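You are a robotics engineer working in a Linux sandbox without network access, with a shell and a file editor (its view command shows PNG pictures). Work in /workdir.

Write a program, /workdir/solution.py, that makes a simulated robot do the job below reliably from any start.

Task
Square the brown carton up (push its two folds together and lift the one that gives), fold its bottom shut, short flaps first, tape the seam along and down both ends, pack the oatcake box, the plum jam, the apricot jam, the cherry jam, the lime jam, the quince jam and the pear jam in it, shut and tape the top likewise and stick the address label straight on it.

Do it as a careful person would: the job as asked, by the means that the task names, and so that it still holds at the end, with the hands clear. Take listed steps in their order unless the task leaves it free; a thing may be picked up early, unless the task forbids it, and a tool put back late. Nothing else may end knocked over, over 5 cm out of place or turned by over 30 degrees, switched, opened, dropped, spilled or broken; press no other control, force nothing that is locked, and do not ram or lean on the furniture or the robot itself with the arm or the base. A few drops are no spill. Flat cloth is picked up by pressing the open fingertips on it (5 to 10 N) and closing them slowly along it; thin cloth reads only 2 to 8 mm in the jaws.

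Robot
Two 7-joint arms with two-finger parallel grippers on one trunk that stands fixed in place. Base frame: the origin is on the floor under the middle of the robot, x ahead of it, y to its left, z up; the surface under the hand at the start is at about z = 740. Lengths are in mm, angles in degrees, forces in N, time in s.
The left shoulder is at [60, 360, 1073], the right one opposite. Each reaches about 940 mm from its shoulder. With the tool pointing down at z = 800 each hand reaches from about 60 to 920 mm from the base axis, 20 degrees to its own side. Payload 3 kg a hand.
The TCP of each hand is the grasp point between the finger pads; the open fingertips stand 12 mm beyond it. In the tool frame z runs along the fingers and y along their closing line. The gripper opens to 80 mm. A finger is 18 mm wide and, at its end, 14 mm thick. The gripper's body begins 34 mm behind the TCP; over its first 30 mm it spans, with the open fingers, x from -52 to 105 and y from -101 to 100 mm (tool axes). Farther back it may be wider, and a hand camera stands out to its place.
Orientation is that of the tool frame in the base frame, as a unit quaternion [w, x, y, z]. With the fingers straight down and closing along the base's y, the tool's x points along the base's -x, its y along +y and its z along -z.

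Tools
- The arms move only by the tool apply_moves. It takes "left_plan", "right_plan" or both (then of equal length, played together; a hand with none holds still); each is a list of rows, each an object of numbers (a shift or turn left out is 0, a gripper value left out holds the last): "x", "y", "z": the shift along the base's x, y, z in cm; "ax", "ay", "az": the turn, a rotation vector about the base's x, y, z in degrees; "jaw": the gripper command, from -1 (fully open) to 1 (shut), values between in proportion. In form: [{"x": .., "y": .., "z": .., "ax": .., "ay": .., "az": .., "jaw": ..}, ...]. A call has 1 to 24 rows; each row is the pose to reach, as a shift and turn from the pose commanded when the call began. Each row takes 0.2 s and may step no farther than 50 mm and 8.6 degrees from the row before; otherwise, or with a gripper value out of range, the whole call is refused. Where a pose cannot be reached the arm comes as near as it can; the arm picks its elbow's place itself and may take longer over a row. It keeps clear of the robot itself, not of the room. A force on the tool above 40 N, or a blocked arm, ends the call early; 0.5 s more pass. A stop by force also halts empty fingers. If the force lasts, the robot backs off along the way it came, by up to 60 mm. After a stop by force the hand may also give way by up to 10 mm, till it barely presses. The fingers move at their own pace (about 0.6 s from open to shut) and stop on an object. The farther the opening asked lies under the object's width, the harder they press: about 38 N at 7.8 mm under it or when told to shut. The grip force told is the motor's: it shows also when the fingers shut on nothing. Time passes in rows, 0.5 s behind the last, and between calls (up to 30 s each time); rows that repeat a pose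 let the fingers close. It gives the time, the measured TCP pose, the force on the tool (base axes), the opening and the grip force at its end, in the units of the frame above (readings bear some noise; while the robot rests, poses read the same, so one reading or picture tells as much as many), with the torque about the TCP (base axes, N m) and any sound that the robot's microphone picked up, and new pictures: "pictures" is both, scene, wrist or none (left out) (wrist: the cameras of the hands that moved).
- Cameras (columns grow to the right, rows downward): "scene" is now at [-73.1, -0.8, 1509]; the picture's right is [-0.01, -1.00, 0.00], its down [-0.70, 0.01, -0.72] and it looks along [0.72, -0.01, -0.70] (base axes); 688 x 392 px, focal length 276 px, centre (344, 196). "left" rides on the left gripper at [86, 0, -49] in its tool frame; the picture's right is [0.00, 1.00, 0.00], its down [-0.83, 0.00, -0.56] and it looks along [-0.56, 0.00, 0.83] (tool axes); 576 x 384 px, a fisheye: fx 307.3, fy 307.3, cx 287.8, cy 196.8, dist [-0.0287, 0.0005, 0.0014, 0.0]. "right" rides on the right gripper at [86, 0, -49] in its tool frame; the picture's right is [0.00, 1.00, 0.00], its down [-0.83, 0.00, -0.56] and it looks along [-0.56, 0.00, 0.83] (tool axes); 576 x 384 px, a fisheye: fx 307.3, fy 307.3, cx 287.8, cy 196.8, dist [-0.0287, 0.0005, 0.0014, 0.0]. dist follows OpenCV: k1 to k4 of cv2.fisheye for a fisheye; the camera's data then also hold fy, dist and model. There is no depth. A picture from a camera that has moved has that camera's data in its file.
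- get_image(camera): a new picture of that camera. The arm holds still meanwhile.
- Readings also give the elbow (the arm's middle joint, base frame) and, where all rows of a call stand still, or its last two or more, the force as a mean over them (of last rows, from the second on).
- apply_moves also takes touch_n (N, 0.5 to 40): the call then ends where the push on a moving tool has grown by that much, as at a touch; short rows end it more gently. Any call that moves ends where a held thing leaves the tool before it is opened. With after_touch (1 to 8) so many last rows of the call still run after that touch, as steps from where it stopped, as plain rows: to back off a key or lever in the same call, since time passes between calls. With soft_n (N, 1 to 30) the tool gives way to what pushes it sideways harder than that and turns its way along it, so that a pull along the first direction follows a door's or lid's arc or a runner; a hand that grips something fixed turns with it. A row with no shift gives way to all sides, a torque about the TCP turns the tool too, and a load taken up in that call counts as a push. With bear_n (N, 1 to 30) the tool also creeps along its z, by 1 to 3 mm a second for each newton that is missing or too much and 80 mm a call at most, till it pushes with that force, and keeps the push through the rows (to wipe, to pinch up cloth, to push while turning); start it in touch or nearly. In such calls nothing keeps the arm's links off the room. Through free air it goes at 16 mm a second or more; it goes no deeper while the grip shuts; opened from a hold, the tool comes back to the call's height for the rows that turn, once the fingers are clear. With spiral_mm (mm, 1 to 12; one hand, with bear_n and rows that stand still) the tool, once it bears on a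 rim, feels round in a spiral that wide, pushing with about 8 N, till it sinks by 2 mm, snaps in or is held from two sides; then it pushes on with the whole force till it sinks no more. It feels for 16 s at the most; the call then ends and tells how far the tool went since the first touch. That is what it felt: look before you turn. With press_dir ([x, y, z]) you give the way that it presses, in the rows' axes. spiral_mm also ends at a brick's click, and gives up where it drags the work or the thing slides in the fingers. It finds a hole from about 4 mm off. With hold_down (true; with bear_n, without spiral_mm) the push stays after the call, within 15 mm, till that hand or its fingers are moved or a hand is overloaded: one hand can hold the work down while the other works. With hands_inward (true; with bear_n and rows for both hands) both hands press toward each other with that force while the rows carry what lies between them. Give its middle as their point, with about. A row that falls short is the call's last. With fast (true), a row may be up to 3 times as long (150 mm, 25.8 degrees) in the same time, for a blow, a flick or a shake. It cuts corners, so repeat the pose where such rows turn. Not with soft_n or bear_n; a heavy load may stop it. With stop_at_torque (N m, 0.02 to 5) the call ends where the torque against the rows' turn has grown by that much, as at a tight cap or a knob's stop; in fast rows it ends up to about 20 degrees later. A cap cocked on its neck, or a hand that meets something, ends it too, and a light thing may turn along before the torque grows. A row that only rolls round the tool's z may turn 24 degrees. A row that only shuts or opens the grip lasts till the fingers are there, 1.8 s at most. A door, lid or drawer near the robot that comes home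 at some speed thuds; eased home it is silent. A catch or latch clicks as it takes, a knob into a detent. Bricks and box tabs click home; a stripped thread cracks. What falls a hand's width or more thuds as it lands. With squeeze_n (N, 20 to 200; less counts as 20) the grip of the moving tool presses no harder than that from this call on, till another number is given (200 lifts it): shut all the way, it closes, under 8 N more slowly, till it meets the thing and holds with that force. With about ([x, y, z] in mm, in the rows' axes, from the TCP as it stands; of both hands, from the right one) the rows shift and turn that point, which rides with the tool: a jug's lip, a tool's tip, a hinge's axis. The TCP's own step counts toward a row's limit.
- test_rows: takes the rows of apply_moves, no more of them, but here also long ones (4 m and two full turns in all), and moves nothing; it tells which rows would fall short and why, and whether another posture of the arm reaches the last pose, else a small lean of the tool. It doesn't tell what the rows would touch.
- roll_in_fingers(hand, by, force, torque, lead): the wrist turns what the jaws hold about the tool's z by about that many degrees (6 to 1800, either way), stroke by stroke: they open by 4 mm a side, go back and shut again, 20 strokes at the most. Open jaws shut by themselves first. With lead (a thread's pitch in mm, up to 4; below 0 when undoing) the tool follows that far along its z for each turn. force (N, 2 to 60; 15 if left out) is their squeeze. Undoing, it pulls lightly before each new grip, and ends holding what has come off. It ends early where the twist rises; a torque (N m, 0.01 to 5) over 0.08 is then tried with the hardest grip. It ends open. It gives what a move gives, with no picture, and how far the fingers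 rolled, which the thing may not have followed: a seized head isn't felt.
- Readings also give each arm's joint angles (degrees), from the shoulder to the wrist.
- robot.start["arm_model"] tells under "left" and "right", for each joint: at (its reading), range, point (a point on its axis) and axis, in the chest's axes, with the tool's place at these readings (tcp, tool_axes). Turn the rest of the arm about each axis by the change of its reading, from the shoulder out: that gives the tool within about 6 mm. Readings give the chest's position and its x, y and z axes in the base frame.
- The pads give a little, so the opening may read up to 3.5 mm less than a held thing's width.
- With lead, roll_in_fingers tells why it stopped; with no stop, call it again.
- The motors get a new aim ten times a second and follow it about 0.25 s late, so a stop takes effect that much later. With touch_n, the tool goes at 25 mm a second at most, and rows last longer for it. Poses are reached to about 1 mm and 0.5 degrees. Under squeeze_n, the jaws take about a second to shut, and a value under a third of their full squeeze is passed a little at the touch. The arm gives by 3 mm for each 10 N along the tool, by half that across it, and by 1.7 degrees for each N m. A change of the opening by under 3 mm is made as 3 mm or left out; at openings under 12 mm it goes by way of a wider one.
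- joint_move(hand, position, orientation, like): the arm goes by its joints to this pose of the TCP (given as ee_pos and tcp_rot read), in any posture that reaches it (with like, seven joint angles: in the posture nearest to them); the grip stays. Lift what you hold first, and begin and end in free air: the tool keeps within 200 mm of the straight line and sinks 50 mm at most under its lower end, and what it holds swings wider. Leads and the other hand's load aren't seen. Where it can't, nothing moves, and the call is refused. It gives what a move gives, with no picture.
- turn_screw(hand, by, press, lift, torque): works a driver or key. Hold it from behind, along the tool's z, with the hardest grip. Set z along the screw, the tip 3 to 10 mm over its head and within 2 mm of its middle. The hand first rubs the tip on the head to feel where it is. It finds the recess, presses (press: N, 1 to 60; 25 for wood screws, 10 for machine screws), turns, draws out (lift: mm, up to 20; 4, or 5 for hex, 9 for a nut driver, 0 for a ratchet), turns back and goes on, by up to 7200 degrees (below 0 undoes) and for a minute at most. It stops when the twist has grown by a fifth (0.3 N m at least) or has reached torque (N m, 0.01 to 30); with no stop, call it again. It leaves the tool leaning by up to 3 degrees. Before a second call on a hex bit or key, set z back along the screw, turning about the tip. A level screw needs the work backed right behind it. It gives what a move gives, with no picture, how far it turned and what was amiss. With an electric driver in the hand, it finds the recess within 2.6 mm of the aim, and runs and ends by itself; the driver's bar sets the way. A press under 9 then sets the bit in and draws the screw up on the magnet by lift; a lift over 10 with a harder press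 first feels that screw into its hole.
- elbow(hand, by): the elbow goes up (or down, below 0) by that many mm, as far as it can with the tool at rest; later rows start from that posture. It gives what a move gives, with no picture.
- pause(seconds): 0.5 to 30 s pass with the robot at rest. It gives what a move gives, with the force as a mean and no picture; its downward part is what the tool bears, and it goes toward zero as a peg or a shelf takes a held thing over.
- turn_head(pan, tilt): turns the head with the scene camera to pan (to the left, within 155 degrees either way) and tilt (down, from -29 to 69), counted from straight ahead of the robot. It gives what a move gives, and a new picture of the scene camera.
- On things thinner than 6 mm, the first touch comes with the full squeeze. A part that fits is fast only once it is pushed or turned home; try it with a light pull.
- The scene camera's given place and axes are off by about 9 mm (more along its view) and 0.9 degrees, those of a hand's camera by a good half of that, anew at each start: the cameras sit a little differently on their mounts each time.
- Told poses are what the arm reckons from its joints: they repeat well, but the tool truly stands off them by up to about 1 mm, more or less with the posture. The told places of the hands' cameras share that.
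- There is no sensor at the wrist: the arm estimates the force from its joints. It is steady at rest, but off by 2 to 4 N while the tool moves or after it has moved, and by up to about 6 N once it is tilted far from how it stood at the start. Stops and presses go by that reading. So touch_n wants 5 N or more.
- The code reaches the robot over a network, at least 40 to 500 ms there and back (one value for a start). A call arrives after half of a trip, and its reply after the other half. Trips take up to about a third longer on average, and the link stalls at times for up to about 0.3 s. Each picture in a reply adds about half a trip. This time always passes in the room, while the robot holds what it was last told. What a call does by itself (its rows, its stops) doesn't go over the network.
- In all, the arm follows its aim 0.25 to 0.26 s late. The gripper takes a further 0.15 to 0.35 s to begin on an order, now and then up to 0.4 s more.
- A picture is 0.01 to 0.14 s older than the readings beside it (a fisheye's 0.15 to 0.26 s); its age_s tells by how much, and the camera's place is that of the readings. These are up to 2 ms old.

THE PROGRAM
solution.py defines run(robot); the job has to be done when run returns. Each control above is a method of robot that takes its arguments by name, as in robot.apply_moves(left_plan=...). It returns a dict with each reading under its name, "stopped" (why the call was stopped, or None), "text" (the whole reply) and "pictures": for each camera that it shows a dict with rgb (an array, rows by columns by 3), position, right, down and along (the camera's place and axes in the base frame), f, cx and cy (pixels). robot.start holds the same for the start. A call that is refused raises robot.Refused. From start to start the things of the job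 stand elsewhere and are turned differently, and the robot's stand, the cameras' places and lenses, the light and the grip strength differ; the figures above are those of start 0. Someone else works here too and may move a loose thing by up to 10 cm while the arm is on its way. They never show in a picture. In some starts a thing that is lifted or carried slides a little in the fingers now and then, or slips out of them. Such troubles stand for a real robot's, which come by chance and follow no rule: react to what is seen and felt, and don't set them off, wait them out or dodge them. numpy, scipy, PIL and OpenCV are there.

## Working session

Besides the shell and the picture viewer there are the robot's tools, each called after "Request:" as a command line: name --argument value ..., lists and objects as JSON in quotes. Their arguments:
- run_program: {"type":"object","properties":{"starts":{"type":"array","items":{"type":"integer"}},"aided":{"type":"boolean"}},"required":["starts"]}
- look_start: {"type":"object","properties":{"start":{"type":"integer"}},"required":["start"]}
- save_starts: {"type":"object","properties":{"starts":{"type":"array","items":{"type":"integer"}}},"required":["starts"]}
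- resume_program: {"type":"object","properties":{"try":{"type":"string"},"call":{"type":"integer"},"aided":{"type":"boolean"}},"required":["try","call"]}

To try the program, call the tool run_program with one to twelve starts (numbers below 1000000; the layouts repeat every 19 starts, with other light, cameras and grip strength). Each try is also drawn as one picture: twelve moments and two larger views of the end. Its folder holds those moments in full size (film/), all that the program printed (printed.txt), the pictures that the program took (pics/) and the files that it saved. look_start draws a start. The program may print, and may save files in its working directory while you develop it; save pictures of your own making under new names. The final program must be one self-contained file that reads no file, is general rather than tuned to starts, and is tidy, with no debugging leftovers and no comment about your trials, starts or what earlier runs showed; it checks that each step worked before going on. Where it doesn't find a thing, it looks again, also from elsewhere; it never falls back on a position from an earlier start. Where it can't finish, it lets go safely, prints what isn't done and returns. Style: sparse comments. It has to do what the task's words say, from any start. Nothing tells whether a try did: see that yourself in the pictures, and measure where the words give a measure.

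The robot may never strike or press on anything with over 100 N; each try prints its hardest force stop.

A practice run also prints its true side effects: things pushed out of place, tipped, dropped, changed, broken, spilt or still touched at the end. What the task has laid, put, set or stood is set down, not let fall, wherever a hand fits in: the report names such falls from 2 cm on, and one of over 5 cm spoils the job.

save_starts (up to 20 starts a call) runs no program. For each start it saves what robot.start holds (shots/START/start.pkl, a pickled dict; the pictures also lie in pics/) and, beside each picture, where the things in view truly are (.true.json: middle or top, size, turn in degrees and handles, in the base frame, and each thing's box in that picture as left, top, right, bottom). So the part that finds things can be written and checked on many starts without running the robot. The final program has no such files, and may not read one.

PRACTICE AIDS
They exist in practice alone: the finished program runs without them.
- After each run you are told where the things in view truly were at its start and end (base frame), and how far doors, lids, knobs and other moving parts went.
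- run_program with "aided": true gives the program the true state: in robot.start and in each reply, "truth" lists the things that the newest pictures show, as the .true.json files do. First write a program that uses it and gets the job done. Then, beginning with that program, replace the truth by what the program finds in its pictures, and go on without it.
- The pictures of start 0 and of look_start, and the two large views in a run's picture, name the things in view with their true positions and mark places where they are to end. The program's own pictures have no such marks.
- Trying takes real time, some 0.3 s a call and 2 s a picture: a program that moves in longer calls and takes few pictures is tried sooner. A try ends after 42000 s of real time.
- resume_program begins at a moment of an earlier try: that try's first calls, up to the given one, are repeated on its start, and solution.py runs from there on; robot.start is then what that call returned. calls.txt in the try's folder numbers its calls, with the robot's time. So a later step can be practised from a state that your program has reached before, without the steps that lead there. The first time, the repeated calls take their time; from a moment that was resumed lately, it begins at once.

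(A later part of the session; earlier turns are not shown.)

```bash
cd /workdir/src; sed -n 290,435p p6_job.py
```

```text
    def look_over(self):
        """Makes sure of where the loose things are now."""
        self.bot.travel({h: [(vec(40, s * 310, 1050), DOWN, 80)] for h, s in SIDES.items()}, self.bot.table)
        views = dict(zip(SIDES, self.look(*SIDES)))
        for thing in self.bot.things:
            seen, known = [views[self.hand_for(thing)]], thing.frame
            if thing is not self.carton and not thing.kind.fit(seen, known):
                if self.refind(thing, seen) and thing.frame.distance(known) < 15:
                    thing.frame = known

    def hand_for(self, thing):
        return LEFT if thing.frame.y > self.work.y else RIGHT

    def squaring_paths(self, slide):
        """Both hands' waypoints for opening the flat carton and for standing it up."""
        flat = self.carton.frame
        return {h: [flat.pose(*w) for w in sum(opening_legs(side, 0, slide), [])]
                + sum(tumbling_legs(side, flat.moved(*slide).moved(0, -47), self.work, **TURN_UP), [])
                for h, side in SIDES.items()}

    def best_slide(self):
        """How the carton should slide while it is opened, so that the hands reach it and keep off the tools."""
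        def cost(slide):
            paths = self.squaring_paths(slide)
            P = footprint(BASE, paths[LEFT] + paths[RIGHT])
            from_edge = self.bot.table.local(self.carton.frame.moved(*slide).at(0, -47, 0))[0]
            wrists = self.bot.table.local(np.array([p - 295 * R[:, 2] for p, R, _ in paths[LEFT] + paths[RIGHT]]))
            return (max([695] + [stretch(h, *w[:2]) for h in SIDES for w in paths[h]]) + norm(slide) / 100
                    + max(0, abs(wrists[:, 1]).max() + 15 - self.bot.half_width)
                    + max(0, 20 - min(thing.gap(P).min() for thing in (self.gun, self.label))) + max(0, 115 - from_edge))

        if cost((0, 0, 0)) < 698:
            return 0, 0, 0
        return min(product((0, -35, -70), (30, 0, -30, -60, -90, -120), vec(0, -.5, -1) * self.carton.frame.yaw), key=cost)

    def squaring_zone(self):
        P = [footprint(BASE, path) for path in self.squaring_paths(self.slide).values()]
        return np.concatenate(P + [floor(self.carton.frame, 136, 215), floor(self.work, 95, 130),
                                   floor(self.carton.frame.moved(*self.slide).moved(0, -47), 136, 130)])

    def tumbling_zone(self, start, how):
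        P = [footprint(BASE, sum(tumbling_legs(side, start, self.work, **how), [])) for side in SIDES.values()]
        return np.concatenate(P + [floor(self.work, 95, 130)])

    def gun_zone(self):
        near, home = within_reach(self.gun.frame), self.gun_home or self.gun.frame
        drags = [footprint(place, grasps(GUN, [BY_TAIL])) for place in (near, home) if near.distance(home) > 5]
        return np.concatenate([footprint(near, grasps(GUN, [BY_NECK])), *drags])

    def loose(self):
        return [t for t in self.goods if t in self.bot.things]

    def stand_aside(self, thing, zone):
        """Moves a thing out of a zone, if possible to where it may stay till it is packed."""
        hand = self.hand_for(thing)
        later = [self.gun_zone(), self.tumbling_zone(self.work, TURN_OVER)]
        if self.box in self.loose() and thing is not self.box:
            later += [footprint(self.box.frame, grasps(BOX, [0]))]

        def errand():
            return ((self.pick(hand, thing, (0, 15, -15, 30, -30, 42, -42, -52))
                     or self.pick(hand, thing, (0, 30, -30, 42, -42, -50), (-14, 14)))
                    and self.put_on_table(hand, np.concatenate([zone, *later]), zone))

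        return self.handle(hand, errand)

    def make_room(self, zone):
        """Stands goods aside that are in a zone, or that will be hard to reach."""
        moved = False
        for _ in range(14):
            awkward = [t for t in self.loose()
                       if t.gap(zone).min() < 18 or norm((t.frame.origin - SHOULDERS[self.hand_for(t)])[:2]) > 790]
            if awkward:
                moved = any(self.stand_aside(thing, zone) for thing in awkward)
                require(moved, f'the {awkward[0].name} is out of reach')
            elif moved:
                self.look_over()
                moved = False
            else:
                return

    def thin_out(self, place, size):
        """Stands one of the goods that are nearest to a place aside. Tells if it could."""
        near = sorted((t for t in self.loose() if not t.fallen), key=lambda t: t.frame.distance(place))
        return any(self.stand_aside(t, floor(place, size, size)) for t in near[:3])

    def fetch(self, hand, thing, pitch):
        """Picks a thing up as it has to be held for packing; first moves it or a neighbour if need be."""
        for left in 4, 3, 2, 1, 0:
            if self.pick(hand, thing, (pitch,)):
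                return
            require(left and self.thin_out(thing.frame, 50), f'the {thing.name} is out of reach')

    def drag_gun(self, goal):
        """Slides the tape gun by its tail to a place that depends on where it lies."""
        require(self.pick(RIGHT, self.gun, [BY_TAIL], lift=0), 'the tape gun is out of reach')
        self.gun_home = self.gun_home or self.gun.frame
        place = goal(self.gun.frame)
        self.bot.play({RIGHT: [self.held[RIGHT][1][:2]]}, place, step=10)
        self.let_go(RIGHT, 14, 88)
        self.gun.frame = place
        self.bot.things.append(self.gun)

    def take_gun(self):
        for _ in range(3):
            self.make_room(self.gun_zone())
            if within_reach(self.gun.frame).distance(self.gun.frame):
                self.handle(RIGHT, lambda: self.drag_gun(within_reach))
            if self.pick(RIGHT, self.gun, [BY_NECK]):
                self.gun_home = self.gun_home or self.gun.frame
                return
        raise Trouble('the tape gun is out of reach')

    def return_gun(self):
        def errand():
            if RIGHT not in self.held:
                self.take_gun()
            self.gun.frame = within_reach(self.gun_home)
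            self.put_on_table(RIGHT)

        self.handle(RIGHT, errand)
        if self.gun.frame.distance(self.gun_home) > 32:
            self.handle(RIGHT, lambda: self.drag_gun(lambda _: self.gun_home))

    def free_places(self, hand, thing, keep_free):
        """Some good places for a thing on one hand's side, in all its turns."""
        bot, places = self.bot, []
        foot = thing.corners()[::2]
        for x in np.arange(35, 420, 12):
            for y in np.arange(bot.half_width - 48, -100, -12):
                for yaw in (0,) if thing.kind is JAR else (0, 45, 90, 135):
                    frame = bot.table.moved(x, SIDES[hand] * y, yaw)
                    reach = norm((frame.origin - SHOULDERS[hand])[:2])
                    if reach > 780 or (frame.y > self.work.y) != (hand == LEFT):
                        continue
                    spare = Thing(thing.kind, frame).gap(keep_free).min()
                    if spare > 22:
                        room = min(bot.gap(frame.points(foot)).min(), bot.table.local(frame.points(foot))[:, 0].min() + 10)
                        if room > 10:
                            places.append((min(room, 40) + min(spare, 40) / 2 - max(0, reach - 750) / 2
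                                           - frame.distance(thing.frame) / 25, frame))
        apart = []
        for _, f in sorted(places, key=lambda place: -place[0]):
            if len(apart) < 9 and all(f.distance(g) > 30 for g in apart):
                apart.append(f)
        return [f.moved(0, 0, yaw) for f in apart for yaw in range(0, 360, 30 if thing.kind is JAR else 180)]
```

```bash
cd /workdir/src; cat p3_pilot.py
```

```text
# ---------------------------------------------------------------- routes

BODY = np.array([(i * x, y, z) for x, half, z in ((20, 103, -35), (30, 96, -78), (24, 103, -112))
                 for i in (-1, 1) for y in np.linspace(-half, half, 7)]
                + [(x, y, z) for x, z in ((-52, -40), (45, -55), (73, -51), (101, -56), (108, -85), (-45, -160), (45, -160))
                   for y in (-24, 0, 24)] + [(-35, -72, -128), (-72, -35, -128), (-52, -52, -150)])
AMPLE = 20
EASY_POSTURE = vec(0, 0, 0, 125, 0, 60, 0)
Way = namedtuple('Way', 'margin plain top entry arc postures')


def hand_points(opening):
    fingers = [(x, side * (opening / 2 + t), z) for side in (-1, 1) for x in (-9, 9)
               for t, z in ((0, 12), (14, 12), (0, -12), (20, -12), (26, -30))]
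    return np.r_[BODY, fingers]


def raised(waypoint, z):
    return (vec(*waypoint[0][:2], max(z, waypoint[0][2])), *waypoint[1:])


def densify(path):
    return [path[0]] + [row[0] for row in subdivide([path], 50, 10)]


class Pilot(Bot):
    """Finds ways through free air, and postures that keep the arms off the room."""

    def __init__(self, robot):
        super().__init__(robot)
        chest = vec(*robot.start['chest position'])
        self.arms = {h: Arm(robot.start['arm_model'][h], chest) for h in SIDES}
        self.table, self.half_width = BASE, 600
        self.things = []
        self.load = {h: np.zeros((0, 3)) for h in SIDES}

    def gap(self, P, skip=None):
        """How far points are from the side walls and from all things but one."""
        return np.min([self.half_width + 15 - abs(self.table.local(P)[..., 1])]
                      + [thing.gap(P) for thing in self.things if thing is not skip], 0)

    def room(self, hand, p, R, opening=80, skip=None):
        """How far a hand and its load stay from walls and things at these poses."""
        P = p[..., None, :] + np.r_[hand_points(opening), self.load[hand]] @ R.swapaxes(-1, -2)
        return self.gap(P, skip).min(-1)

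    def room_along(self, hand, path, **options):
        return self.room(hand, np.array([w[0] for w in path]), np.array([w[1] for w in path]), **options).min()

    def margin(self, hand, q):
        P, radii = self.arms[hand].links(q)
        gap = np.minimum(self.gap(P), P[..., 2] - TABLE) - radii
        trunk = np.hypot(P[..., 0], P[..., 1]).min(1) - 190
        return np.minimum(np.minimum(gap.min(1), trunk), 3 * self.arms[hand].slack(q))

    def trace(self, hand, q, path):
        """Follows a path from many postures at once. Gives the last postures and the least margins."""
        least = np.inf
        for w in path:
            q, miss = self.arms[hand].follow(q, *w[:2])
            least = np.minimum(least, self.margin(hand, q) - 20 * np.maximum(miss - 1, 0))
        return q, least

    def postures(self, hand, p, R):
        arm = self.arms[hand]
        share = np.random.default_rng(0).uniform(.15, .85, (160, 7))
        q, miss = arm.follow(arm.low + (arm.high - arm.low) * share, p, R, rounds=25)
        return q[(miss < .5) & (self.margin(hand, q) > 0)]

    def apart(self, hand, p, R):
        """How far a hand and its load stay from the other arm at these poses."""
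        other = LEFT if hand == RIGHT else RIGHT
        balls, radii = self.arms[other].links(self.joints(other)[None])
        tcp, axes = self.pose(other)
        balls, radii = np.r_[balls[0], tcp + BODY[::3] @ axes.T], np.r_[radii, [25] * len(BODY[::3])]
        P = p[..., None, :] + np.r_[BODY[::2], self.load[hand]] @ R.swapaxes(-1, -2)
        return (np.linalg.norm(P[..., None, :] - balls, axis=-1) - radii).min((-1, -2))

    def flight(self, hand, start, goal, spare):
        """Poses from over start to over goal, as low as they pass all things with room to spare."""
        def lowest(start, goal):
            for z in min(start[0][2], goal[0][2]) + np.arange(0, 500, 20):
                poses = [raised(start, z)] + swing(hand, raised(start, z), raised(goal, z))
                P = np.array([p + np.r_[hand_points(80), self.load[hand]] @ R.T for p, R, *_ in poses])
                if min([P[..., 2].min() - JAR_TOP] + [thing.gap(P).min() for thing in self.things]) > spare:
                    break
            return poses[:-1] + [raised(goal, z)]

        return lowest(lowest(start, start)[0], lowest(goal, goal)[0])

    def plan(self, hand, path, like=None):
        """A way to a path's start, at some height over things."""
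        ways = []
        for spare in 18, 70:
            ways.append(self.way_along(hand, self.flight(hand, self.aim[hand], path[0], spare), path, like))
            if ways[-1].margin > 12:
                break
        return max(ways, key=lambda way: way.margin)

    def way_along(self, hand, flight, path, like):
        """Goes straight if the arm can do the whole path after that,
        else along an arc or by the joints into a better posture. Plain is the margin without the joints' move."""
        top, entry = flight[0], flight[-1]
        onward = densify([entry] + path)
        q, _ = self.trace(hand, self.joints(hand)[None], densify([self.aim[hand], top]))

        def judge(flight):
            there, margin = self.trace(hand, q, flight)
            after = self.trace(hand, there, onward)[1][0]
            return (min(margin[0], self.room_along(hand, flight) + 2), there,
                    after if like is None or norm(there - like) < 120 else min(after, 0))

        during, _, after = judge(flight)
        straight = Way(min(during, after), min(during, after), top, entry, [], [])
        Q = self.postures(hand, *entry[:2]) if straight.margin < AMPLE else []
        if not len(Q):
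            return straight
        between = q + (Q - q) * np.linspace(0, 1, 15)[1:, None, None]
        margins = self.trace(hand, Q, onward)[1]
        for joints, middle in zip(between[:-1], sin(np.linspace(0, 180, 15)[1:])):
            p, R, _, _ = self.arms[hand].forward(joints)
            stray = middle * abs(Q - q)[:, :3].max(1) / 4
            margins = np.min([margins, self.margin(hand, joints) - stray, self.room(hand, p, R) - 5,
                              self.apart(hand, p, R), p[:, 2] - min(top[0][2], entry[0][2]) + 75], 0)
        merit = (np.minimum(margins, 2 * AMPLE) - .25 * np.maximum(abs(Q[:, [0, 2]]) - 70, 0).sum(1)
                 - .08 * np.linalg.norm(Q - (q if like is None else like), axis=1))
        if like is not None:
            merit[np.linalg.norm(Q - like, axis=1) > 120] -= 100
        best = np.argsort(-merit)[:5]
        if margins[best[0]] < straight.margin + 3:
            return straight
        arc = densify([top] + list(zip(*self.arms[hand].forward(between[:, best[0]])[:2])))
        during, there, after = judge(arc)
        if during < 5 or norm(there - Q[best[0]]) > 120:
            return straight._replace(margin=margins[best[0]], postures=Q[best])
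        return Way(margins[best[0]], after, top, entry, arc, Q[best] if after < min(AMPLE, margins[best[0]] - 5) else [])

    def travel(self, paths, frame=BASE, like=None, detour=False):
        """Brings each hand to the start of its path, in a posture that can do the rest."""
        paths = {h: [frame.pose(*w) for w in path] for h, path in paths.items()}
        ways = {}
        for h, path in paths.items():
            way = self.plan(h, path, like)
            if way.margin < 0 or not self.change_posture(h, way):
                if not detour:
                    self.draw_back(h)
                    way = self.plan(h, path, like)
                require(way.margin > min(0, self.margin(h, self.joints(h)[None])[0]) - 5 and self.change_posture(h, way),
                        'no safe way for the arm')
            ways[h] = way
        self.glide({h: way.top for h, way in ways.items() if not way.arc and not len(way.postures)})
        flights = {h: [(*w, *way.entry[2:]) for w in swing(h, self.aim[h], way.entry)] + paths[h][:1] for h, way in ways.items()}
        self.play(flights, step=47, degrees=8)

    def draw_back(self, hand):
        """Takes a hand up into free air, and unwinds its arm."""
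        self.travel({hand: [(vec(560, SIDES[hand] * 300, 1080), DOWN)]}, detour=True)
        if norm(self.joints(hand) - EASY_POSTURE) > 90:
            with suppress(self.robot.Refused):
                self.reposture(hand, *self.aim[hand], EASY_POSTURE)

    def glide(self, goals):
        if any(norm(w[0] - self.aim[h][0]) > 3 for h, w in goals.items()):
            self.play({h: [w] for h, w in goals.items()})

    def change_posture(self, hand, way):
        if way.arc or len(way.postures):
            self.play({hand: way.arc or [way.top]})
        for like in way.postures:
            with suppress(self.robot.Refused):
                self.reposture(hand, *way.entry[:2], like)
                return True
        return not len(way.postures) or way.plain > 3

    def mind_elbow(self, hand, path, frame):
        """Raises the elbow if it would swing into the room along a path."""
        if self.trace(hand, self.joints(hand)[None], densify([self.aim[hand]] + [frame.pose(*w) for w in path]))[1][0] < AMPLE:
            self.state = self.robot.elbow(hand=hand, by=80)
```

```bash
cd /workdir/src; cat p1_core.py
```

```text
"""Squares a flat carton, shuts and tapes its bottom, packs it, shuts and tapes its top, labels it."""
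from collections import namedtuple
from contextlib import suppress
from itertools import product

import cv2
import numpy as np
from scipy.optimize import least_squares, linear_sum_assignment
from scipy.spatial.transform import Rotation

LEFT, RIGHT = 'left', 'right'
SIDES = {LEFT: 1, RIGHT: -1}
TABLE = 740.0


class Trouble(Exception):
    """A step did not work."""


class Stopped(Trouble):
    """A move ended early."""


class Slipped(Trouble):
    """What a hand held has left it."""


def require(condition, complaint):
    if not condition:
        raise Trouble(complaint)


# ---------------------------------------------------------------- geometry

def vec(*values):
    return np.array(values, float)


def norm(v):
    return float(np.linalg.norm(v))


def unit(v):
    return np.asarray(v, float) / norm(v)


def cos(degrees):
    return np.cos(np.radians(degrees))


def sin(degrees):
    return np.sin(np.radians(degrees))


def bearing(v):
    return float(np.degrees(np.arctan2(v[1], v[0])))


def wrap(angle, period=360, about=0):
    return (angle - about + period / 2) % period - period / 2 + about


def turn(rotvec):
    return Rotation.from_rotvec(np.radians(rotvec)).as_matrix()


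def rotvec(R):
    return np.degrees(Rotation.from_matrix(R).as_rotvec())


def Rx(angle):
    return turn(vec(angle, 0, 0))


def Ry(angle):
    return turn(vec(0, angle, 0))


def Rz(angle):
    return turn(vec(0, 0, angle))


def tool(z, x):
    """The orientation with the fingers along z and the hand's camera on the side of x."""
    z = unit(z)
    x = unit(vec(*x) - z * (z @ x))
    return np.c_[x, np.cross(z, x), z]


DOWN = tool((0, 0, -1), (-1, 0, 0))
UP = vec(0, 0, 1)


class Frame:
    """A place and a turn on the table; heights stay those of the base frame."""

    def __init__(self, x, y, yaw):
        self.x, self.y, self.yaw = float(x), float(y), float(yaw)
        self.origin, self.R = vec(x, y, 0), Rz(yaw)

    def at(self, *p):
        return self.origin + self.R @ vec(*p)

    def points(self, P):
        return self.origin + P @ self.R.T

    def local(self, P):
        return (P - self.origin) @ self.R

    def pose(self, p, R, *more):
        return (self.at(*p), self.R @ R, *more)

    def moved(self, x, y, yaw=0):
        return Frame(*self.at(x, y, 0)[:2], self.yaw + yaw)

    def distance(self, other):
        return norm(self.origin - other.origin)


BASE = Frame(0, 0, 0)


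# ---------------------------------------------------------------- arms

class Arm:
    """Kinematics of one arm, for many postures at once."""

    def __init__(self, model, chest):
        self.zero = vec(*model['at'])
        self.low, self.high = np.array(model['range']).T
        self.points = np.array(model['point']) + chest
        self.axes = np.array([unit(a) for a in model['axis']])
        self.tcp = vec(*model['tcp']) + chest
        self.R = Rotation.from_matrix(np.array(model['tool_axes']).T).as_matrix()

    def forward(self, q):
        R, t = np.tile(np.eye(3), (len(q), 1, 1)), np.zeros((len(q), 3))
        points, axes = [], []
        for point, axis, angle in zip(self.points, self.axes, (q - self.zero).T):
            points.append(R @ point + t)
            axes.append(R @ axis)
            R = R @ turn(angle[:, None] * axis)
            t = points[-1] - R @ point
        return R @ self.tcp + t, R @ self.R, np.stack(points, 1), np.stack(axes, 1)

    def follow(self, q, p, R, rounds=3):
        """Goes to the poses by the least joint motion, as the robot does. Gives joints and miss."""
        for i in range(rounds + 1):
            tcp, now, points, axes = self.forward(q)
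            error = np.c_[p - tcp, np.radians(rotvec(R @ now.transpose(0, 2, 1))) * 300]
            if i == rounds:
                return q, np.linalg.norm(error, axis=1)
            Jt = np.radians(np.concatenate([np.cross(axes, tcp[:, None] - points), axes * 300], 2))
            for _ in range(2):
                step = (Jt @ np.linalg.solve(Jt.transpose(0, 2, 1) @ Jt + .05 * np.eye(6), error[..., None]))[..., 0]
                Jt = Jt * ~((q <= self.low) & (step < 0) | (q >= self.high) & (step > 0))[..., None]
            step *= np.minimum(1, 15 / (abs(step).max(1, keepdims=True) + 1e-9))
            q = np.clip(q + step, self.low, self.high)

    def slack(self, q):
        """Degrees to the nearest joint limit; a stretched elbow counts as one."""
        return np.minimum(np.minimum(q - self.low, self.high - q).min(1), q[:, 3] - 32)

    def links(self, q):
        """Balls round elbow and wrist: their middles and radii."""
        tcp, R, P, X = self.forward(q)
        bend = P[:, 4] + 384 * X[:, 4] * np.sign(((P[:, 3] - P[:, 4]) * X[:, 4]).sum(1))[:, None]
        return (np.stack([P[:, 2], bend, P[:, 3] + 60 * X[:, 3], P[:, 3] - 60 * X[:, 3],
                          P[:, 4] + 65 * X[:, 5], P[:, 4] - 65 * X[:, 5], tcp - 240 * R[..., 2]], 1),
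                vec(75, 75, 72, 72, 60, 60, 58))


YAW_MIDDLE = {LEFT: -53, RIGHT: 57}


def lean_and_yaw(hand, R):
    axis = np.cross(-UP, R[:, 2])
    lean = axis / max(norm(axis), 1e-9) * np.degrees(np.arctan2(norm(axis), -R[2, 2]))
    return vec(*lean[:2], wrap(bearing(-(turn(-lean) @ R)[:, 0]), about=YAW_MIDDLE[hand]))


def swing(hand, start, end):
    """Poses from start to end that turn the wrist the way its last joint can go."""
    a, b = lean_and_yaw(hand, start[1]), lean_and_yaw(hand, end[1])
    count = int(max(norm(end[0] - start[0]) / 44, norm(b - a) / 7)) + 1
    share = np.arange(1, count + 1)[:, None] / count
    v = a + (b - a) * share
    return list(zip(start[0] + (end[0] - start[0]) * share, turn(v * (1, 1, 0)) @ turn(v * UP) @ DOWN))


def subdivide(paths, step, degrees):
    """Cuts paths of waypoints (position, orientation[, opening]) into short rows that run together."""
    rows, last = [], [path[0] for path in paths]
    for stops in list(zip(*paths))[1:]:
        goals = [(*w, *old[len(w):]) for w, old in zip(stops, last)]
        moves = [(w[0] - old[0], rotvec(w[1] @ old[1].T)) for w, old in zip(goals, last)]
        count = int(max(max(norm(d) / step, norm(r) / degrees) for d, r in moves)) + 1
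        for share in np.arange(1, count + 1) / count:
            rows.append([(old[0] + d * share, turn(r * share) @ old[1], *w[2:])
                         for old, (d, r), w in zip(last, moves, goals)])
        last = goals
    return rows


class Bot:
    """Moves the hands through waypoints."""

    def __init__(self, robot):
        self.robot, self.state = robot, robot.start
        self.aim = {h: self.pose(h) for h in SIDES}
        self.opening = {h: self.width(h) for h in SIDES}

    def pose(self, hand):
        w, x, y, z = self.state[hand + '_tcp_rot']
        return vec(*self.state[hand + '_ee_pos']), Rotation.from_quat([x, y, z, w]).as_matrix()

    def joints(self, hand):
        return vec(*self.state[hand + '_joint angles'])

    def force(self, hand):
        return vec(*self.state[hand + '_contact_force'])

    def torque(self, hand):
        return vec(*self.state[hand + '_wrist_torque'])

    def width(self, hand):
        return self.state[hand + '_gripper_width']

    def squeeze(self, hand):
        return self.state[hand + '_finger_force']

    def play(self, paths, frame=BASE, step=40, degrees=7, rest=0, **options):
        """Plays a path for each hand, together, and rests some rows at the end."""
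        count = max(map(len, paths.values()))
        rows = subdivide([[(*self.aim[h], self.opening[h])] + [frame.pose(*w) for w in (path + path[-1:] * count)[:count]]
                          for h, path in paths.items()], step, degrees)
        rows += rows[-1:] * rest
        for part in np.array_split(np.arange(len(rows)), -(-len(rows) // 24)):
            self.send(dict(zip(paths, zip(*(rows[i] for i in part)))), options)

    def send(self, rows, options):
        for h in rows:
            p0, R0 = self.aim[h]
            options = {**options, h + '_plan': [
                dict(zip(('x', 'y', 'z', 'ax', 'ay', 'az', 'jaw'),
                         map(float, (*(p - p0) / 10, *rotvec(R @ R0.T), np.clip(1 - w / 40, -1, 1)))))
                for p, R, w in rows[h]]}
        self.state = self.robot.apply_moves(**options)
        short = 'out of reach' in self.state['text']
        for h in rows:
            self.aim[h] = self.pose(h) if self.state['stopped'] or short else rows[h][-1][:2]
            self.opening[h] = rows[h][-1][2]
        self.check_stop()
        if short and max(norm(self.pose(h)[0] - rows[h][-1][0]) for h in rows) > 8:
            raise Trouble('a pose is out of reach')

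    def rest(self):
        """Lets the arms come to rest in free air. A stop leaves their aim unsure; now it is where they stand."""
        self.state = self.robot.pause(seconds=.5)
        self.aim = {h: self.pose(h) for h in SIDES}

    def check_stop(self):
        why = self.state['stopped']
        if why:
            raise Slipped('a thing slipped out of the fingers') if 'left the tool' in why else Stopped(why.split(';')[0])

    def shift(self, shifts, frame=BASE, **options):
        """Moves hands by one or more offsets from where they are aimed."""
        self.play({h: [(self.aim[h][0] + frame.R @ d, self.aim[h][1]) for d in np.atleast_2d(ds)]
                   for h, ds in shifts.items()}, **options)

    def grip(self, hand, opening, **options):
        self.play({hand: [(*self.aim[hand], opening)]}, rest=1, **options)
        return self.width(hand)

    def feel(self, hand, places, newtons=7):
        """Goes slowly to one or more places, and tells whether a touch ended the move."""
        try:
            self.play({hand: [(p, self.aim[hand][1]) for p in np.atleast_2d(places)]}, step=5, touch_n=newtons)
        except Stopped:
            return True
        return False

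    def press(self, hands, push, newtons, stiffness, reach):
        """Creeps along each hand's way till push() reads this force. Gives the distance gone."""
        gone = 0
        for _ in range(6):
            step = np.clip((newtons - push()) / stiffness, max(-4, -reach - gone), min(4, reach - gone))
            if abs(newtons - push()) < max(2, newtons / 7) or abs(step) < .2:
                break
            self.shift({h: way * step for h, way in hands.items()}, step=3, rest=2)
            gone += step
        return gone

    def reposture(self, hand, p, R, like):
        x, y, z, w = Rotation.from_matrix(R).as_quat()
        self.state = self.robot.joint_move(hand=hand, position=[float(v) for v in p], like=[float(v) for v in like],
                                           orientation=[float(v) for v in (w, x, y, z)])
        self.aim[hand] = self.pose(hand)
        self.check_stop()
```

```bash
cd /workdir; ls runs | tail -12; cat src/dbg.py; cat src/go.sh; python3 dev/lg.py 095_start53 165 216
```

```text
091_start50
092_start50
093_start50
094_start63
095_start51
095_start52
095_start53
095_start54
095_start55
095_start56
095_start57
095_start61
# ---- development only
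import json, sys, time, pickle, traceback, os, copy
np.set_printoptions(precision=1,suppress=True,linewidth=220)
class Spy:
    def __init__(s,r,n=0): s.r=r; s.start=r.start; s.Refused=r.Refused; s.n=n; s.tag=''; s.truth={}; s.T={}; s.log=open('log.jsonl','w')
    def say(s,*a):
        s.log.write(json.dumps(dict(call='say',n=s.n,tag=s.tag,text=' '.join(map(str,a))))+'\n'); s.log.flush()
    def __getattr__(s,name):
        f=getattr(s.r,name)
        def call(**k):
            try: out=f(**k)
            except s.Refused as e: s.say('REFUSED',name,e); raise
            s.n+=1
            rec={a:v for a,v in out.items() if a not in('pictures','text')}; rec.update(n=s.n,call=name,tag=s.tag)
            fr=[x for x in traceback.extract_stack()[:-1] if x.filename.endswith('solution.py')]
            rec['where']='>'.join(f'{x.name}:{x.lineno}' for x in fr if x.name not in('run','<lambda>','send','<module>','<listcomp>','drive'))
            note=' / '.join(l for l in out['text'].split('\n') if l.strip() and not l.startswith(('time_s','left_','right_','chest','head','truth','stops so far','picture')) and 'joints allow' not in l)
            rec['note']=note
            if name=='get_image':
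                s.truth[k['camera']]={t['name']:t for t in out.get('truth') or []}; s.T.update(s.truth[k['camera']]); p=out['pictures'][k['camera']]
                rec['camera']=k['camera']; rec['pic']={a:v for a,v in p.items() if a!='rgb'}
                rec['file']=f"p{s.n:03d}_{k['camera']}.png"; cv2.imwrite(rec['file'],np.asarray(p['rgb'])[...,::-1]); rec['note']=''
            else: rec.pop('truth',None)
            s.log.write(json.dumps(rec,default=lambda a:np.asarray(a).tolist())+'\n'); s.log.flush()
            return out
        return call
def oracle(T,shape,angles,old):
    C={k[13:]:v for k,v in T.items() if k.startswith('brown carton')}
    ang=[C[k]['now'] if 'back' not in k else 180-C[k]['now'] for k in ('left wall','right wall','back wall') if k in C]
    W={k:vec(*C[k]['centre']) for k in ('left wall','right wall') if k in C}
    if len(W)==2: c=(W['left wall']+W['right wall'])/2; f=Frame(*c[:2],bearing(W['left wall']-W['right wall'])-90)
    else:
        k=next(iter(W)); ax=[C[n]['axis'] for n in C if n.endswith('flap') and n.startswith(('left','right'))]
        yaw=wrap(bearing(ax[0]),180) if ax else old.yaw
        f=Frame(*W[k][:2],yaw).moved(0,-122 if k[0]=='l' else 122)
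    if shape is lying: return f,ang[:1],ang[:1]
    part=' bottom flap' if shape is BOTTOM_UP else ' top flap'
    names=('left','right')+(('back','front') if shape is BOTTOM_UP else ('front','back'))
    return f,[C[n+part]['now'] if n+part in C else a for n,a in zip(names,angles)],ang[:1]
ORACLE=False
def trueframe(T,thing):
    n={'label':'address label','tape gun':'blue tape gun','flat carton':'brown carton'}.get(thing.name,thing.name)
    if n not in T: return None
    t=T[n]
    if thing.kind is LABEL: return Frame(*t['centre'][:2],t['yaw']+90)
    if thing.kind is GUN: return Frame(*t['handles'][0][:2],t['yaw']).moved(50,0)
    if thing.kind is FLAT: return Frame(*t['centre'][:2],t['yaw']+90).moved(0,-85)
    return Frame(*t['centre'][:2],t['yaw'])
class DevJob(Job):
    def refind(s,thing,views,*a):
        old=thing.frame; ok=Job.refind(s,thing,views,*a); t=trueframe(s.robot.T,thing); f=thing.frame
        e=None if t is None else vec(*t.local(f.origin)[:2],0 if thing.kind is JAR else wrap(f.yaw-t.yaw,180))
        s.robot.say('REFIND' if not ok or f.distance(old)>5 or e is not None and abs(e).max()>2.5 else 'refind',thing.name,ok,'moved',round(f.distance(old),1),'err',e); return ok
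    def fit_carton(s,shape,angles,choices=()):
        r=s.robot; T={}
        for h in SIDES: T.update(r.truth.get(h,{}))
        try: tr=oracle(T,shape,angles,s.carton.frame) if T else None
        except Exception: tr=None
        got=Job.fit_carton(s,shape,angles,choices)
        d=lambda f:(round(f.x,1),round(f.y,1),round(f.yaw,1))
        r.say('CARTON',{lying:'lying',TOP_UP:'top',BOTTOM_UP:'bottom'}[shape],2,'guess',d(s.carton.frame),[round(a) for a in angles],'got',d(got[0]),[round(a) for a in got[1]],round(float(got[2]),2),*(('true',d(tr[0]),[round(a) for a in tr[1]],tr[2]) if tr else ()))
        return got
def freeze(job):
    K={JAR:'JAR',BOX:'BOX',LABEL:'LABEL',GUN:'GUN',FLAT:'FLAT'}
    class P(pickle.Pickler):
        def persistent_id(s,o):
            if isinstance(o,Kind): return K[o]
            if o is job.robot: return 'robot'
            if isinstance(o,type) and o.__name__ in globals() and globals()[o.__name__] is o and o.__module__!='numpy' and not o.__module__.startswith('scipy'): return o.__name__
    import io; f=io.BytesIO(); st=job.bot.state; job.bot.state=None; job.views=[]; P(f).dump(job); job.bot.state=st; return f.getvalue()
def thaw(data,robot):
    class U(pickle.Unpickler):
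        def persistent_load(s,k): return robot if k=='robot' else globals()[k]
    import io; job=U(io.BytesIO(data)).load(); job.bot.state=robot.start; return job
def drive(robot,first=0,last=99,state=None,n=0):
    r=Spy(robot,n); job=DevJob(r) if state is None else thaw(state,r); t0=time.time()
    for i,(name,step) in enumerate(job.steps()):
        if not first<=i<=last: continue
        r.tag=name; r.say('STEP',i,name,'wall',round(time.time()-t0))
        if i: open(f'state{i}_{r.n}.pkl','wb').write(freeze(job))
        try: step()
        except Exception as e:
            w='>'.join(f'{x.name}:{x.lineno}' for x in traceback.extract_tb(e.__traceback__)[1:])
            print('FAIL',i,name,r.n,w,repr(e)[:300]); r.say('FAIL',w,repr(e)); 
            for h in SIDES: r.get_image(camera=h)
            return job
        if i==0: r.say('THINGS',[(t.name[:5],round(t.frame.x),round(t.frame.y),round(t.frame.yaw)) for t in job.bot.things],'table',round(job.bot.table.x),round(job.bot.table.y),round(job.bot.table.yaw,1),job.bot.half_width)
    open(f'state{i+1 if last==99 else last+1}_{r.n}.pkl','wb').write(freeze(job))
    print('done',r.n,round(time.time()-t0)); return job
#!/bin/bash
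# go.sh ORACLE first last [run]   builds the dev solution; with a run, embeds that run's state for the first step
cd /workdir/src
python3 - "$@" <<'P' > /tmp/x_run.py
import sys,glob,base64
o,first,last=sys.argv[1:4]; print('ORACLE =',bool(int(o)))
if len(sys.argv)>4:
    f=glob.glob(f'/workdir/runs/{sys.argv[4]}/state{first}_*.pkl')[0]; n=int(f[:-4].split('_')[-1]); print('resume at call',n,file=sys.stderr)
    print(f'import base64\ndef run(robot): drive(robot,{first},{last},base64.b64decode({base64.b64encode(open(f,"rb").read())!r}),{n})')
else: print(f'def run(robot): drive(robot,{first},{last})')
P
./mk.sh dbg.py $EXTRA /tmp/x_run.py
165 apply shut:1683>perform:1600>play:239 l[652 98 979]F[-3 -6 0]w51 r[692 -212 979]F[1 -1 3]w51 
166 apply shut:1683>perform:1600>play:239 l[656 123 1078]F[-2 -6 0]w51 r[688 -236 1078]F[0 0 5]w51 
167 apply inspect:1294>travel:772>play:239 l[690 158 1093]F[0 -4 1]w80 r[641 -285 1097]F[1 1 0]w80 
168 apply inspect:1294>travel:772>play:239 l[720 189 1104]F[0 -3 2]w80 r[624 -303 1104]F[0 1 0]w80 
169 pause inspect:1295>look:1202>rest:259 l[720 189 1104]F[0 -3 2]w80 r[624 -303 1104]F[1 1 0]w80 
170 get_i shut:1674>inspect:1295>look:1203  
171 get_i shut:1674>inspect:1295>look:1203  
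171 CARTON bottom 2 guess (672.7, -56.9, -10.7) [85, 85, 33, 33] got (673.9, -58.8, -13.2) [82, 84, 30, 30] 0.79 true (674.0, -60.0, -12.8) [85, 85, 29, 29] [89.9]
172 apply begin:1587>travel:772>play:239 l[578 66 1081]F[0 -4 1]w50 r[770 -183 1081]F[-1 0 1]w50 
173 apply shut:1680>perform:1600>play:239 l[553 -21 1001]F[-1 -4 2]w50 r[795 -96 1002]F[0 0 0]w50 
174 apply shut:1680>perform:1600>play:239 l[618 -42 946]F[-4 -3 7]w49 r[730 -75 946]F[3 -1 4]w50 
175 apply shut:1680>perform:1600>play:239 l[592 -36 994]F[0 -4 0]w50 r[756 -81 994]F[1 0 0]w50 
176 apply shut:1680>perform:1600>play:239 l[624 110 1074]F[0 -4 1]w50 r[723 -228 1074]F[0 -1 0]w50 
177 apply inspect:1294>travel:772>play:239 l[731 185 1098]F[0 -2 0]w80 r[617 -301 1098]F[-2 1 0]w80 
178 pause inspect:1295>look:1202>rest:259 l[730 185 1098]F[1 -2 0]w80 r[617 -301 1098]F[-2 1 0]w80 
179 get_i shut:1674>inspect:1295>look:1203  
180 get_i shut:1674>inspect:1295>look:1203  
180 CARTON bottom 2 guess (673.9, -58.8, -13.2) [87, 87, 44, 44] got (674.4, -58.5, -13.4) [86, 86, 44, 44] 0.81 true (674.5, -60.0, -13.0) [87, 87, 44, 44] [89.9]
180 STEP 5 taping the bottom wall 350
181 apply begin:1587>travel:772>play:239 l[722 142 1076]F[0 -4 1]w72 r[626 -260 1075]F[0 0 0]w71 
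182 apply begin:1587>travel:772>play:239 l[714 105 1056]F[-2 -6 1]w72 r[635 -223 1056]F[1 -1 4]w71 
183 apply tape:1694>tumble:1651>play:239 l[713 102 986]F[-2 -7 1]w72 r[635 -220 986]F[2 -2 4]w71 
184 apply tape:1694>tumble:1652>play:239 l[710 90 906]F[-2 -5 1]w72 r[639 -208 906]F[-1 -3 3]w71 
185 apply tape:1694>tumble:1653>play:239 l[708 75 906]F[1 4 0]w72 r[643 -192 906]F[-3 -8 6]w71 
186 apply tape:1694>tumble:1654>play:239 l[708 75 906]F[1 9 0]w72 r[643 -192 906]F[-4 -12 6]w71 
187 apply tape:1694>tumble:1662>play:239 l[698 76 913]F[0 8 -1]w72 r[649 -194 913]F[-3 -16 2]w71 
188 apply tape:1694>tumble:1665>play:239 l[698 84 906]F[-3 -7 0]w72 r[646 -203 906]F[1 -1 4]w71 
189 apply tape:1694>tumble:1666>play:239 l[702 109 1056]F[-2 -6 -1]w72 r[641 -229 1056]F[1 0 4]w71 
190 apply inspect:1294>travel:772>play:239 l[710 151 1079]F[-1 -5 0]w80 r[634 -270 1078]F[0 -1 0]w80 
191 apply inspect:1294>travel:772>play:239 l[717 186 1099]F[0 -2 0]w80 r[628 -306 1098]F[0 0 -1]w80 
192 pause inspect:1295>look:1202>rest:259 l[717 186 1098]F[0 -2 0]w80 r[628 -306 1098]F[0 0 0]w80 
193 get_i tape:1695>inspect:1295>look:1203  
194 get_i tape:1695>inspect:1295>look:1203  
194 CARTON bottom 2 guess (672.0, -59.2, -10.2) [87, 87, 44, 44] got (671.9, -59.5, -10.6) [86, 84, 42, 44] 0.8 true (672.5, -59.0, -9.7) [87, 87, 42, 43] [89.9]
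195 apply travel:763>change_posture:787>play:239 l[717 186 1098]F[0 -2 0]w80 r[864 -352 854]F[-1 0 0]w80 
196 joint travel:763>change_posture:790>reposture:297 l[717 186 1098]F[0 -2 0]w80 r[864 -352 854]F[-3 0 2]w80 
197 apply pick:1335>travel:772>play:239 l[717 186 1098]F[0 -2 0]w80 r[864 -353 814]F[-2 0 1]w56 
198 apply pick:1337>glide:783>play:239 l[717 186 1098]F[0 -2 -1]w80 r[864 -353 836]F[-1 -1 1]w56 
199 pause pick:1338>look:1202>rest:259 l[717 186 1098]F[0 -2 0]w80 r[864 -353 836]F[-2 -1 0]w56 
200 get_i take_gun:1543>pick:1338>look:1203  
200 REFIND tape gun True moved 3.0 err [-3.1  3.3 -0.6]
201 apply pick:1345>take:1352>play:239 l[717 186 1098]F[0 -3 0]w80 r[862 -351 799]F[-1 0 0]w56 
202 apply take:1353>feel:279>play:239 l[717 186 1098]F[0 -2 0]w80 r[862 -351 768]F[-1 1 0]w56 
203 apply take:1353>grip:273>play:239 l[717 186 1098]F[0 -2 0]w80 r[862 -351 769]F[1 -1 1]w22 
204 apply take:1362>shift:269>play:239 l[717 186 1098]F[0 -3 0]w80 r[861 -352 856]F[0 1 -3]w22 
205 apply begin:1587>travel:772>play:239 l[714 178 1091]F[-2 -5 1]w0 r[862 -351 856]F[2 -1 -3]w22 
206 apply begin:1587>travel:772>play:239 l[710 170 1085]F[-2 -7 0]w0 r[862 -352 856]F[-2 0 -4]w22 
207 apply travel:770>glide:783>play:239 l[710 170 1085]F[-2 -7 1]w0 r[862 -351 1017]F[-1 -1 -4]w22 
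208 apply get_ready:1715>travel:772>play:239 l[710 170 1085]F[-2 -7 0]w0 r[706 -174 1127]F[0 -4 0]w22 
209 apply get_ready:1715>travel:772>play:239 l[710 170 1085]F[-2 -7 0]w0 r[571 -20 1221]F[0 -2 -1]w22 
210 apply handle:1425>get_ready:1717>play:239 l[710 10 1086]F[-2 -6 0]w0 r[571 -20 1221]F[1 -2 1]w22 
211 apply handle:1425>get_ready:1718>play:239 l[610 10 1084]F[2 -6 -2]w0 r[570 -19 1221]F[-4 -3 3]w22 
212 apply handle:1425>get_ready:1719>play:239 l[633 200 1085]F[-2 -7 1]w0 r[571 -20 1220]F[-1 -4 -1]w22 
213 apply handle:1425>get_ready:1721>play:239 l[634 200 1086]F[-3 -7 1]w0 r[626 -306 1164]F[0 -2 0]w22 
214 apply draw_back:776>travel:772>play:239 l[560 300 1081]F[1 -2 1]w0 r[626 -306 1164]F[-1 -2 1]w22 
214 FAIL <lambda>:1860>tape:1696>run_tape:1726>begin:1587>travel:767>require:30 Trouble('no safe way for the arm')
215 get_i   
216 get_i   
```

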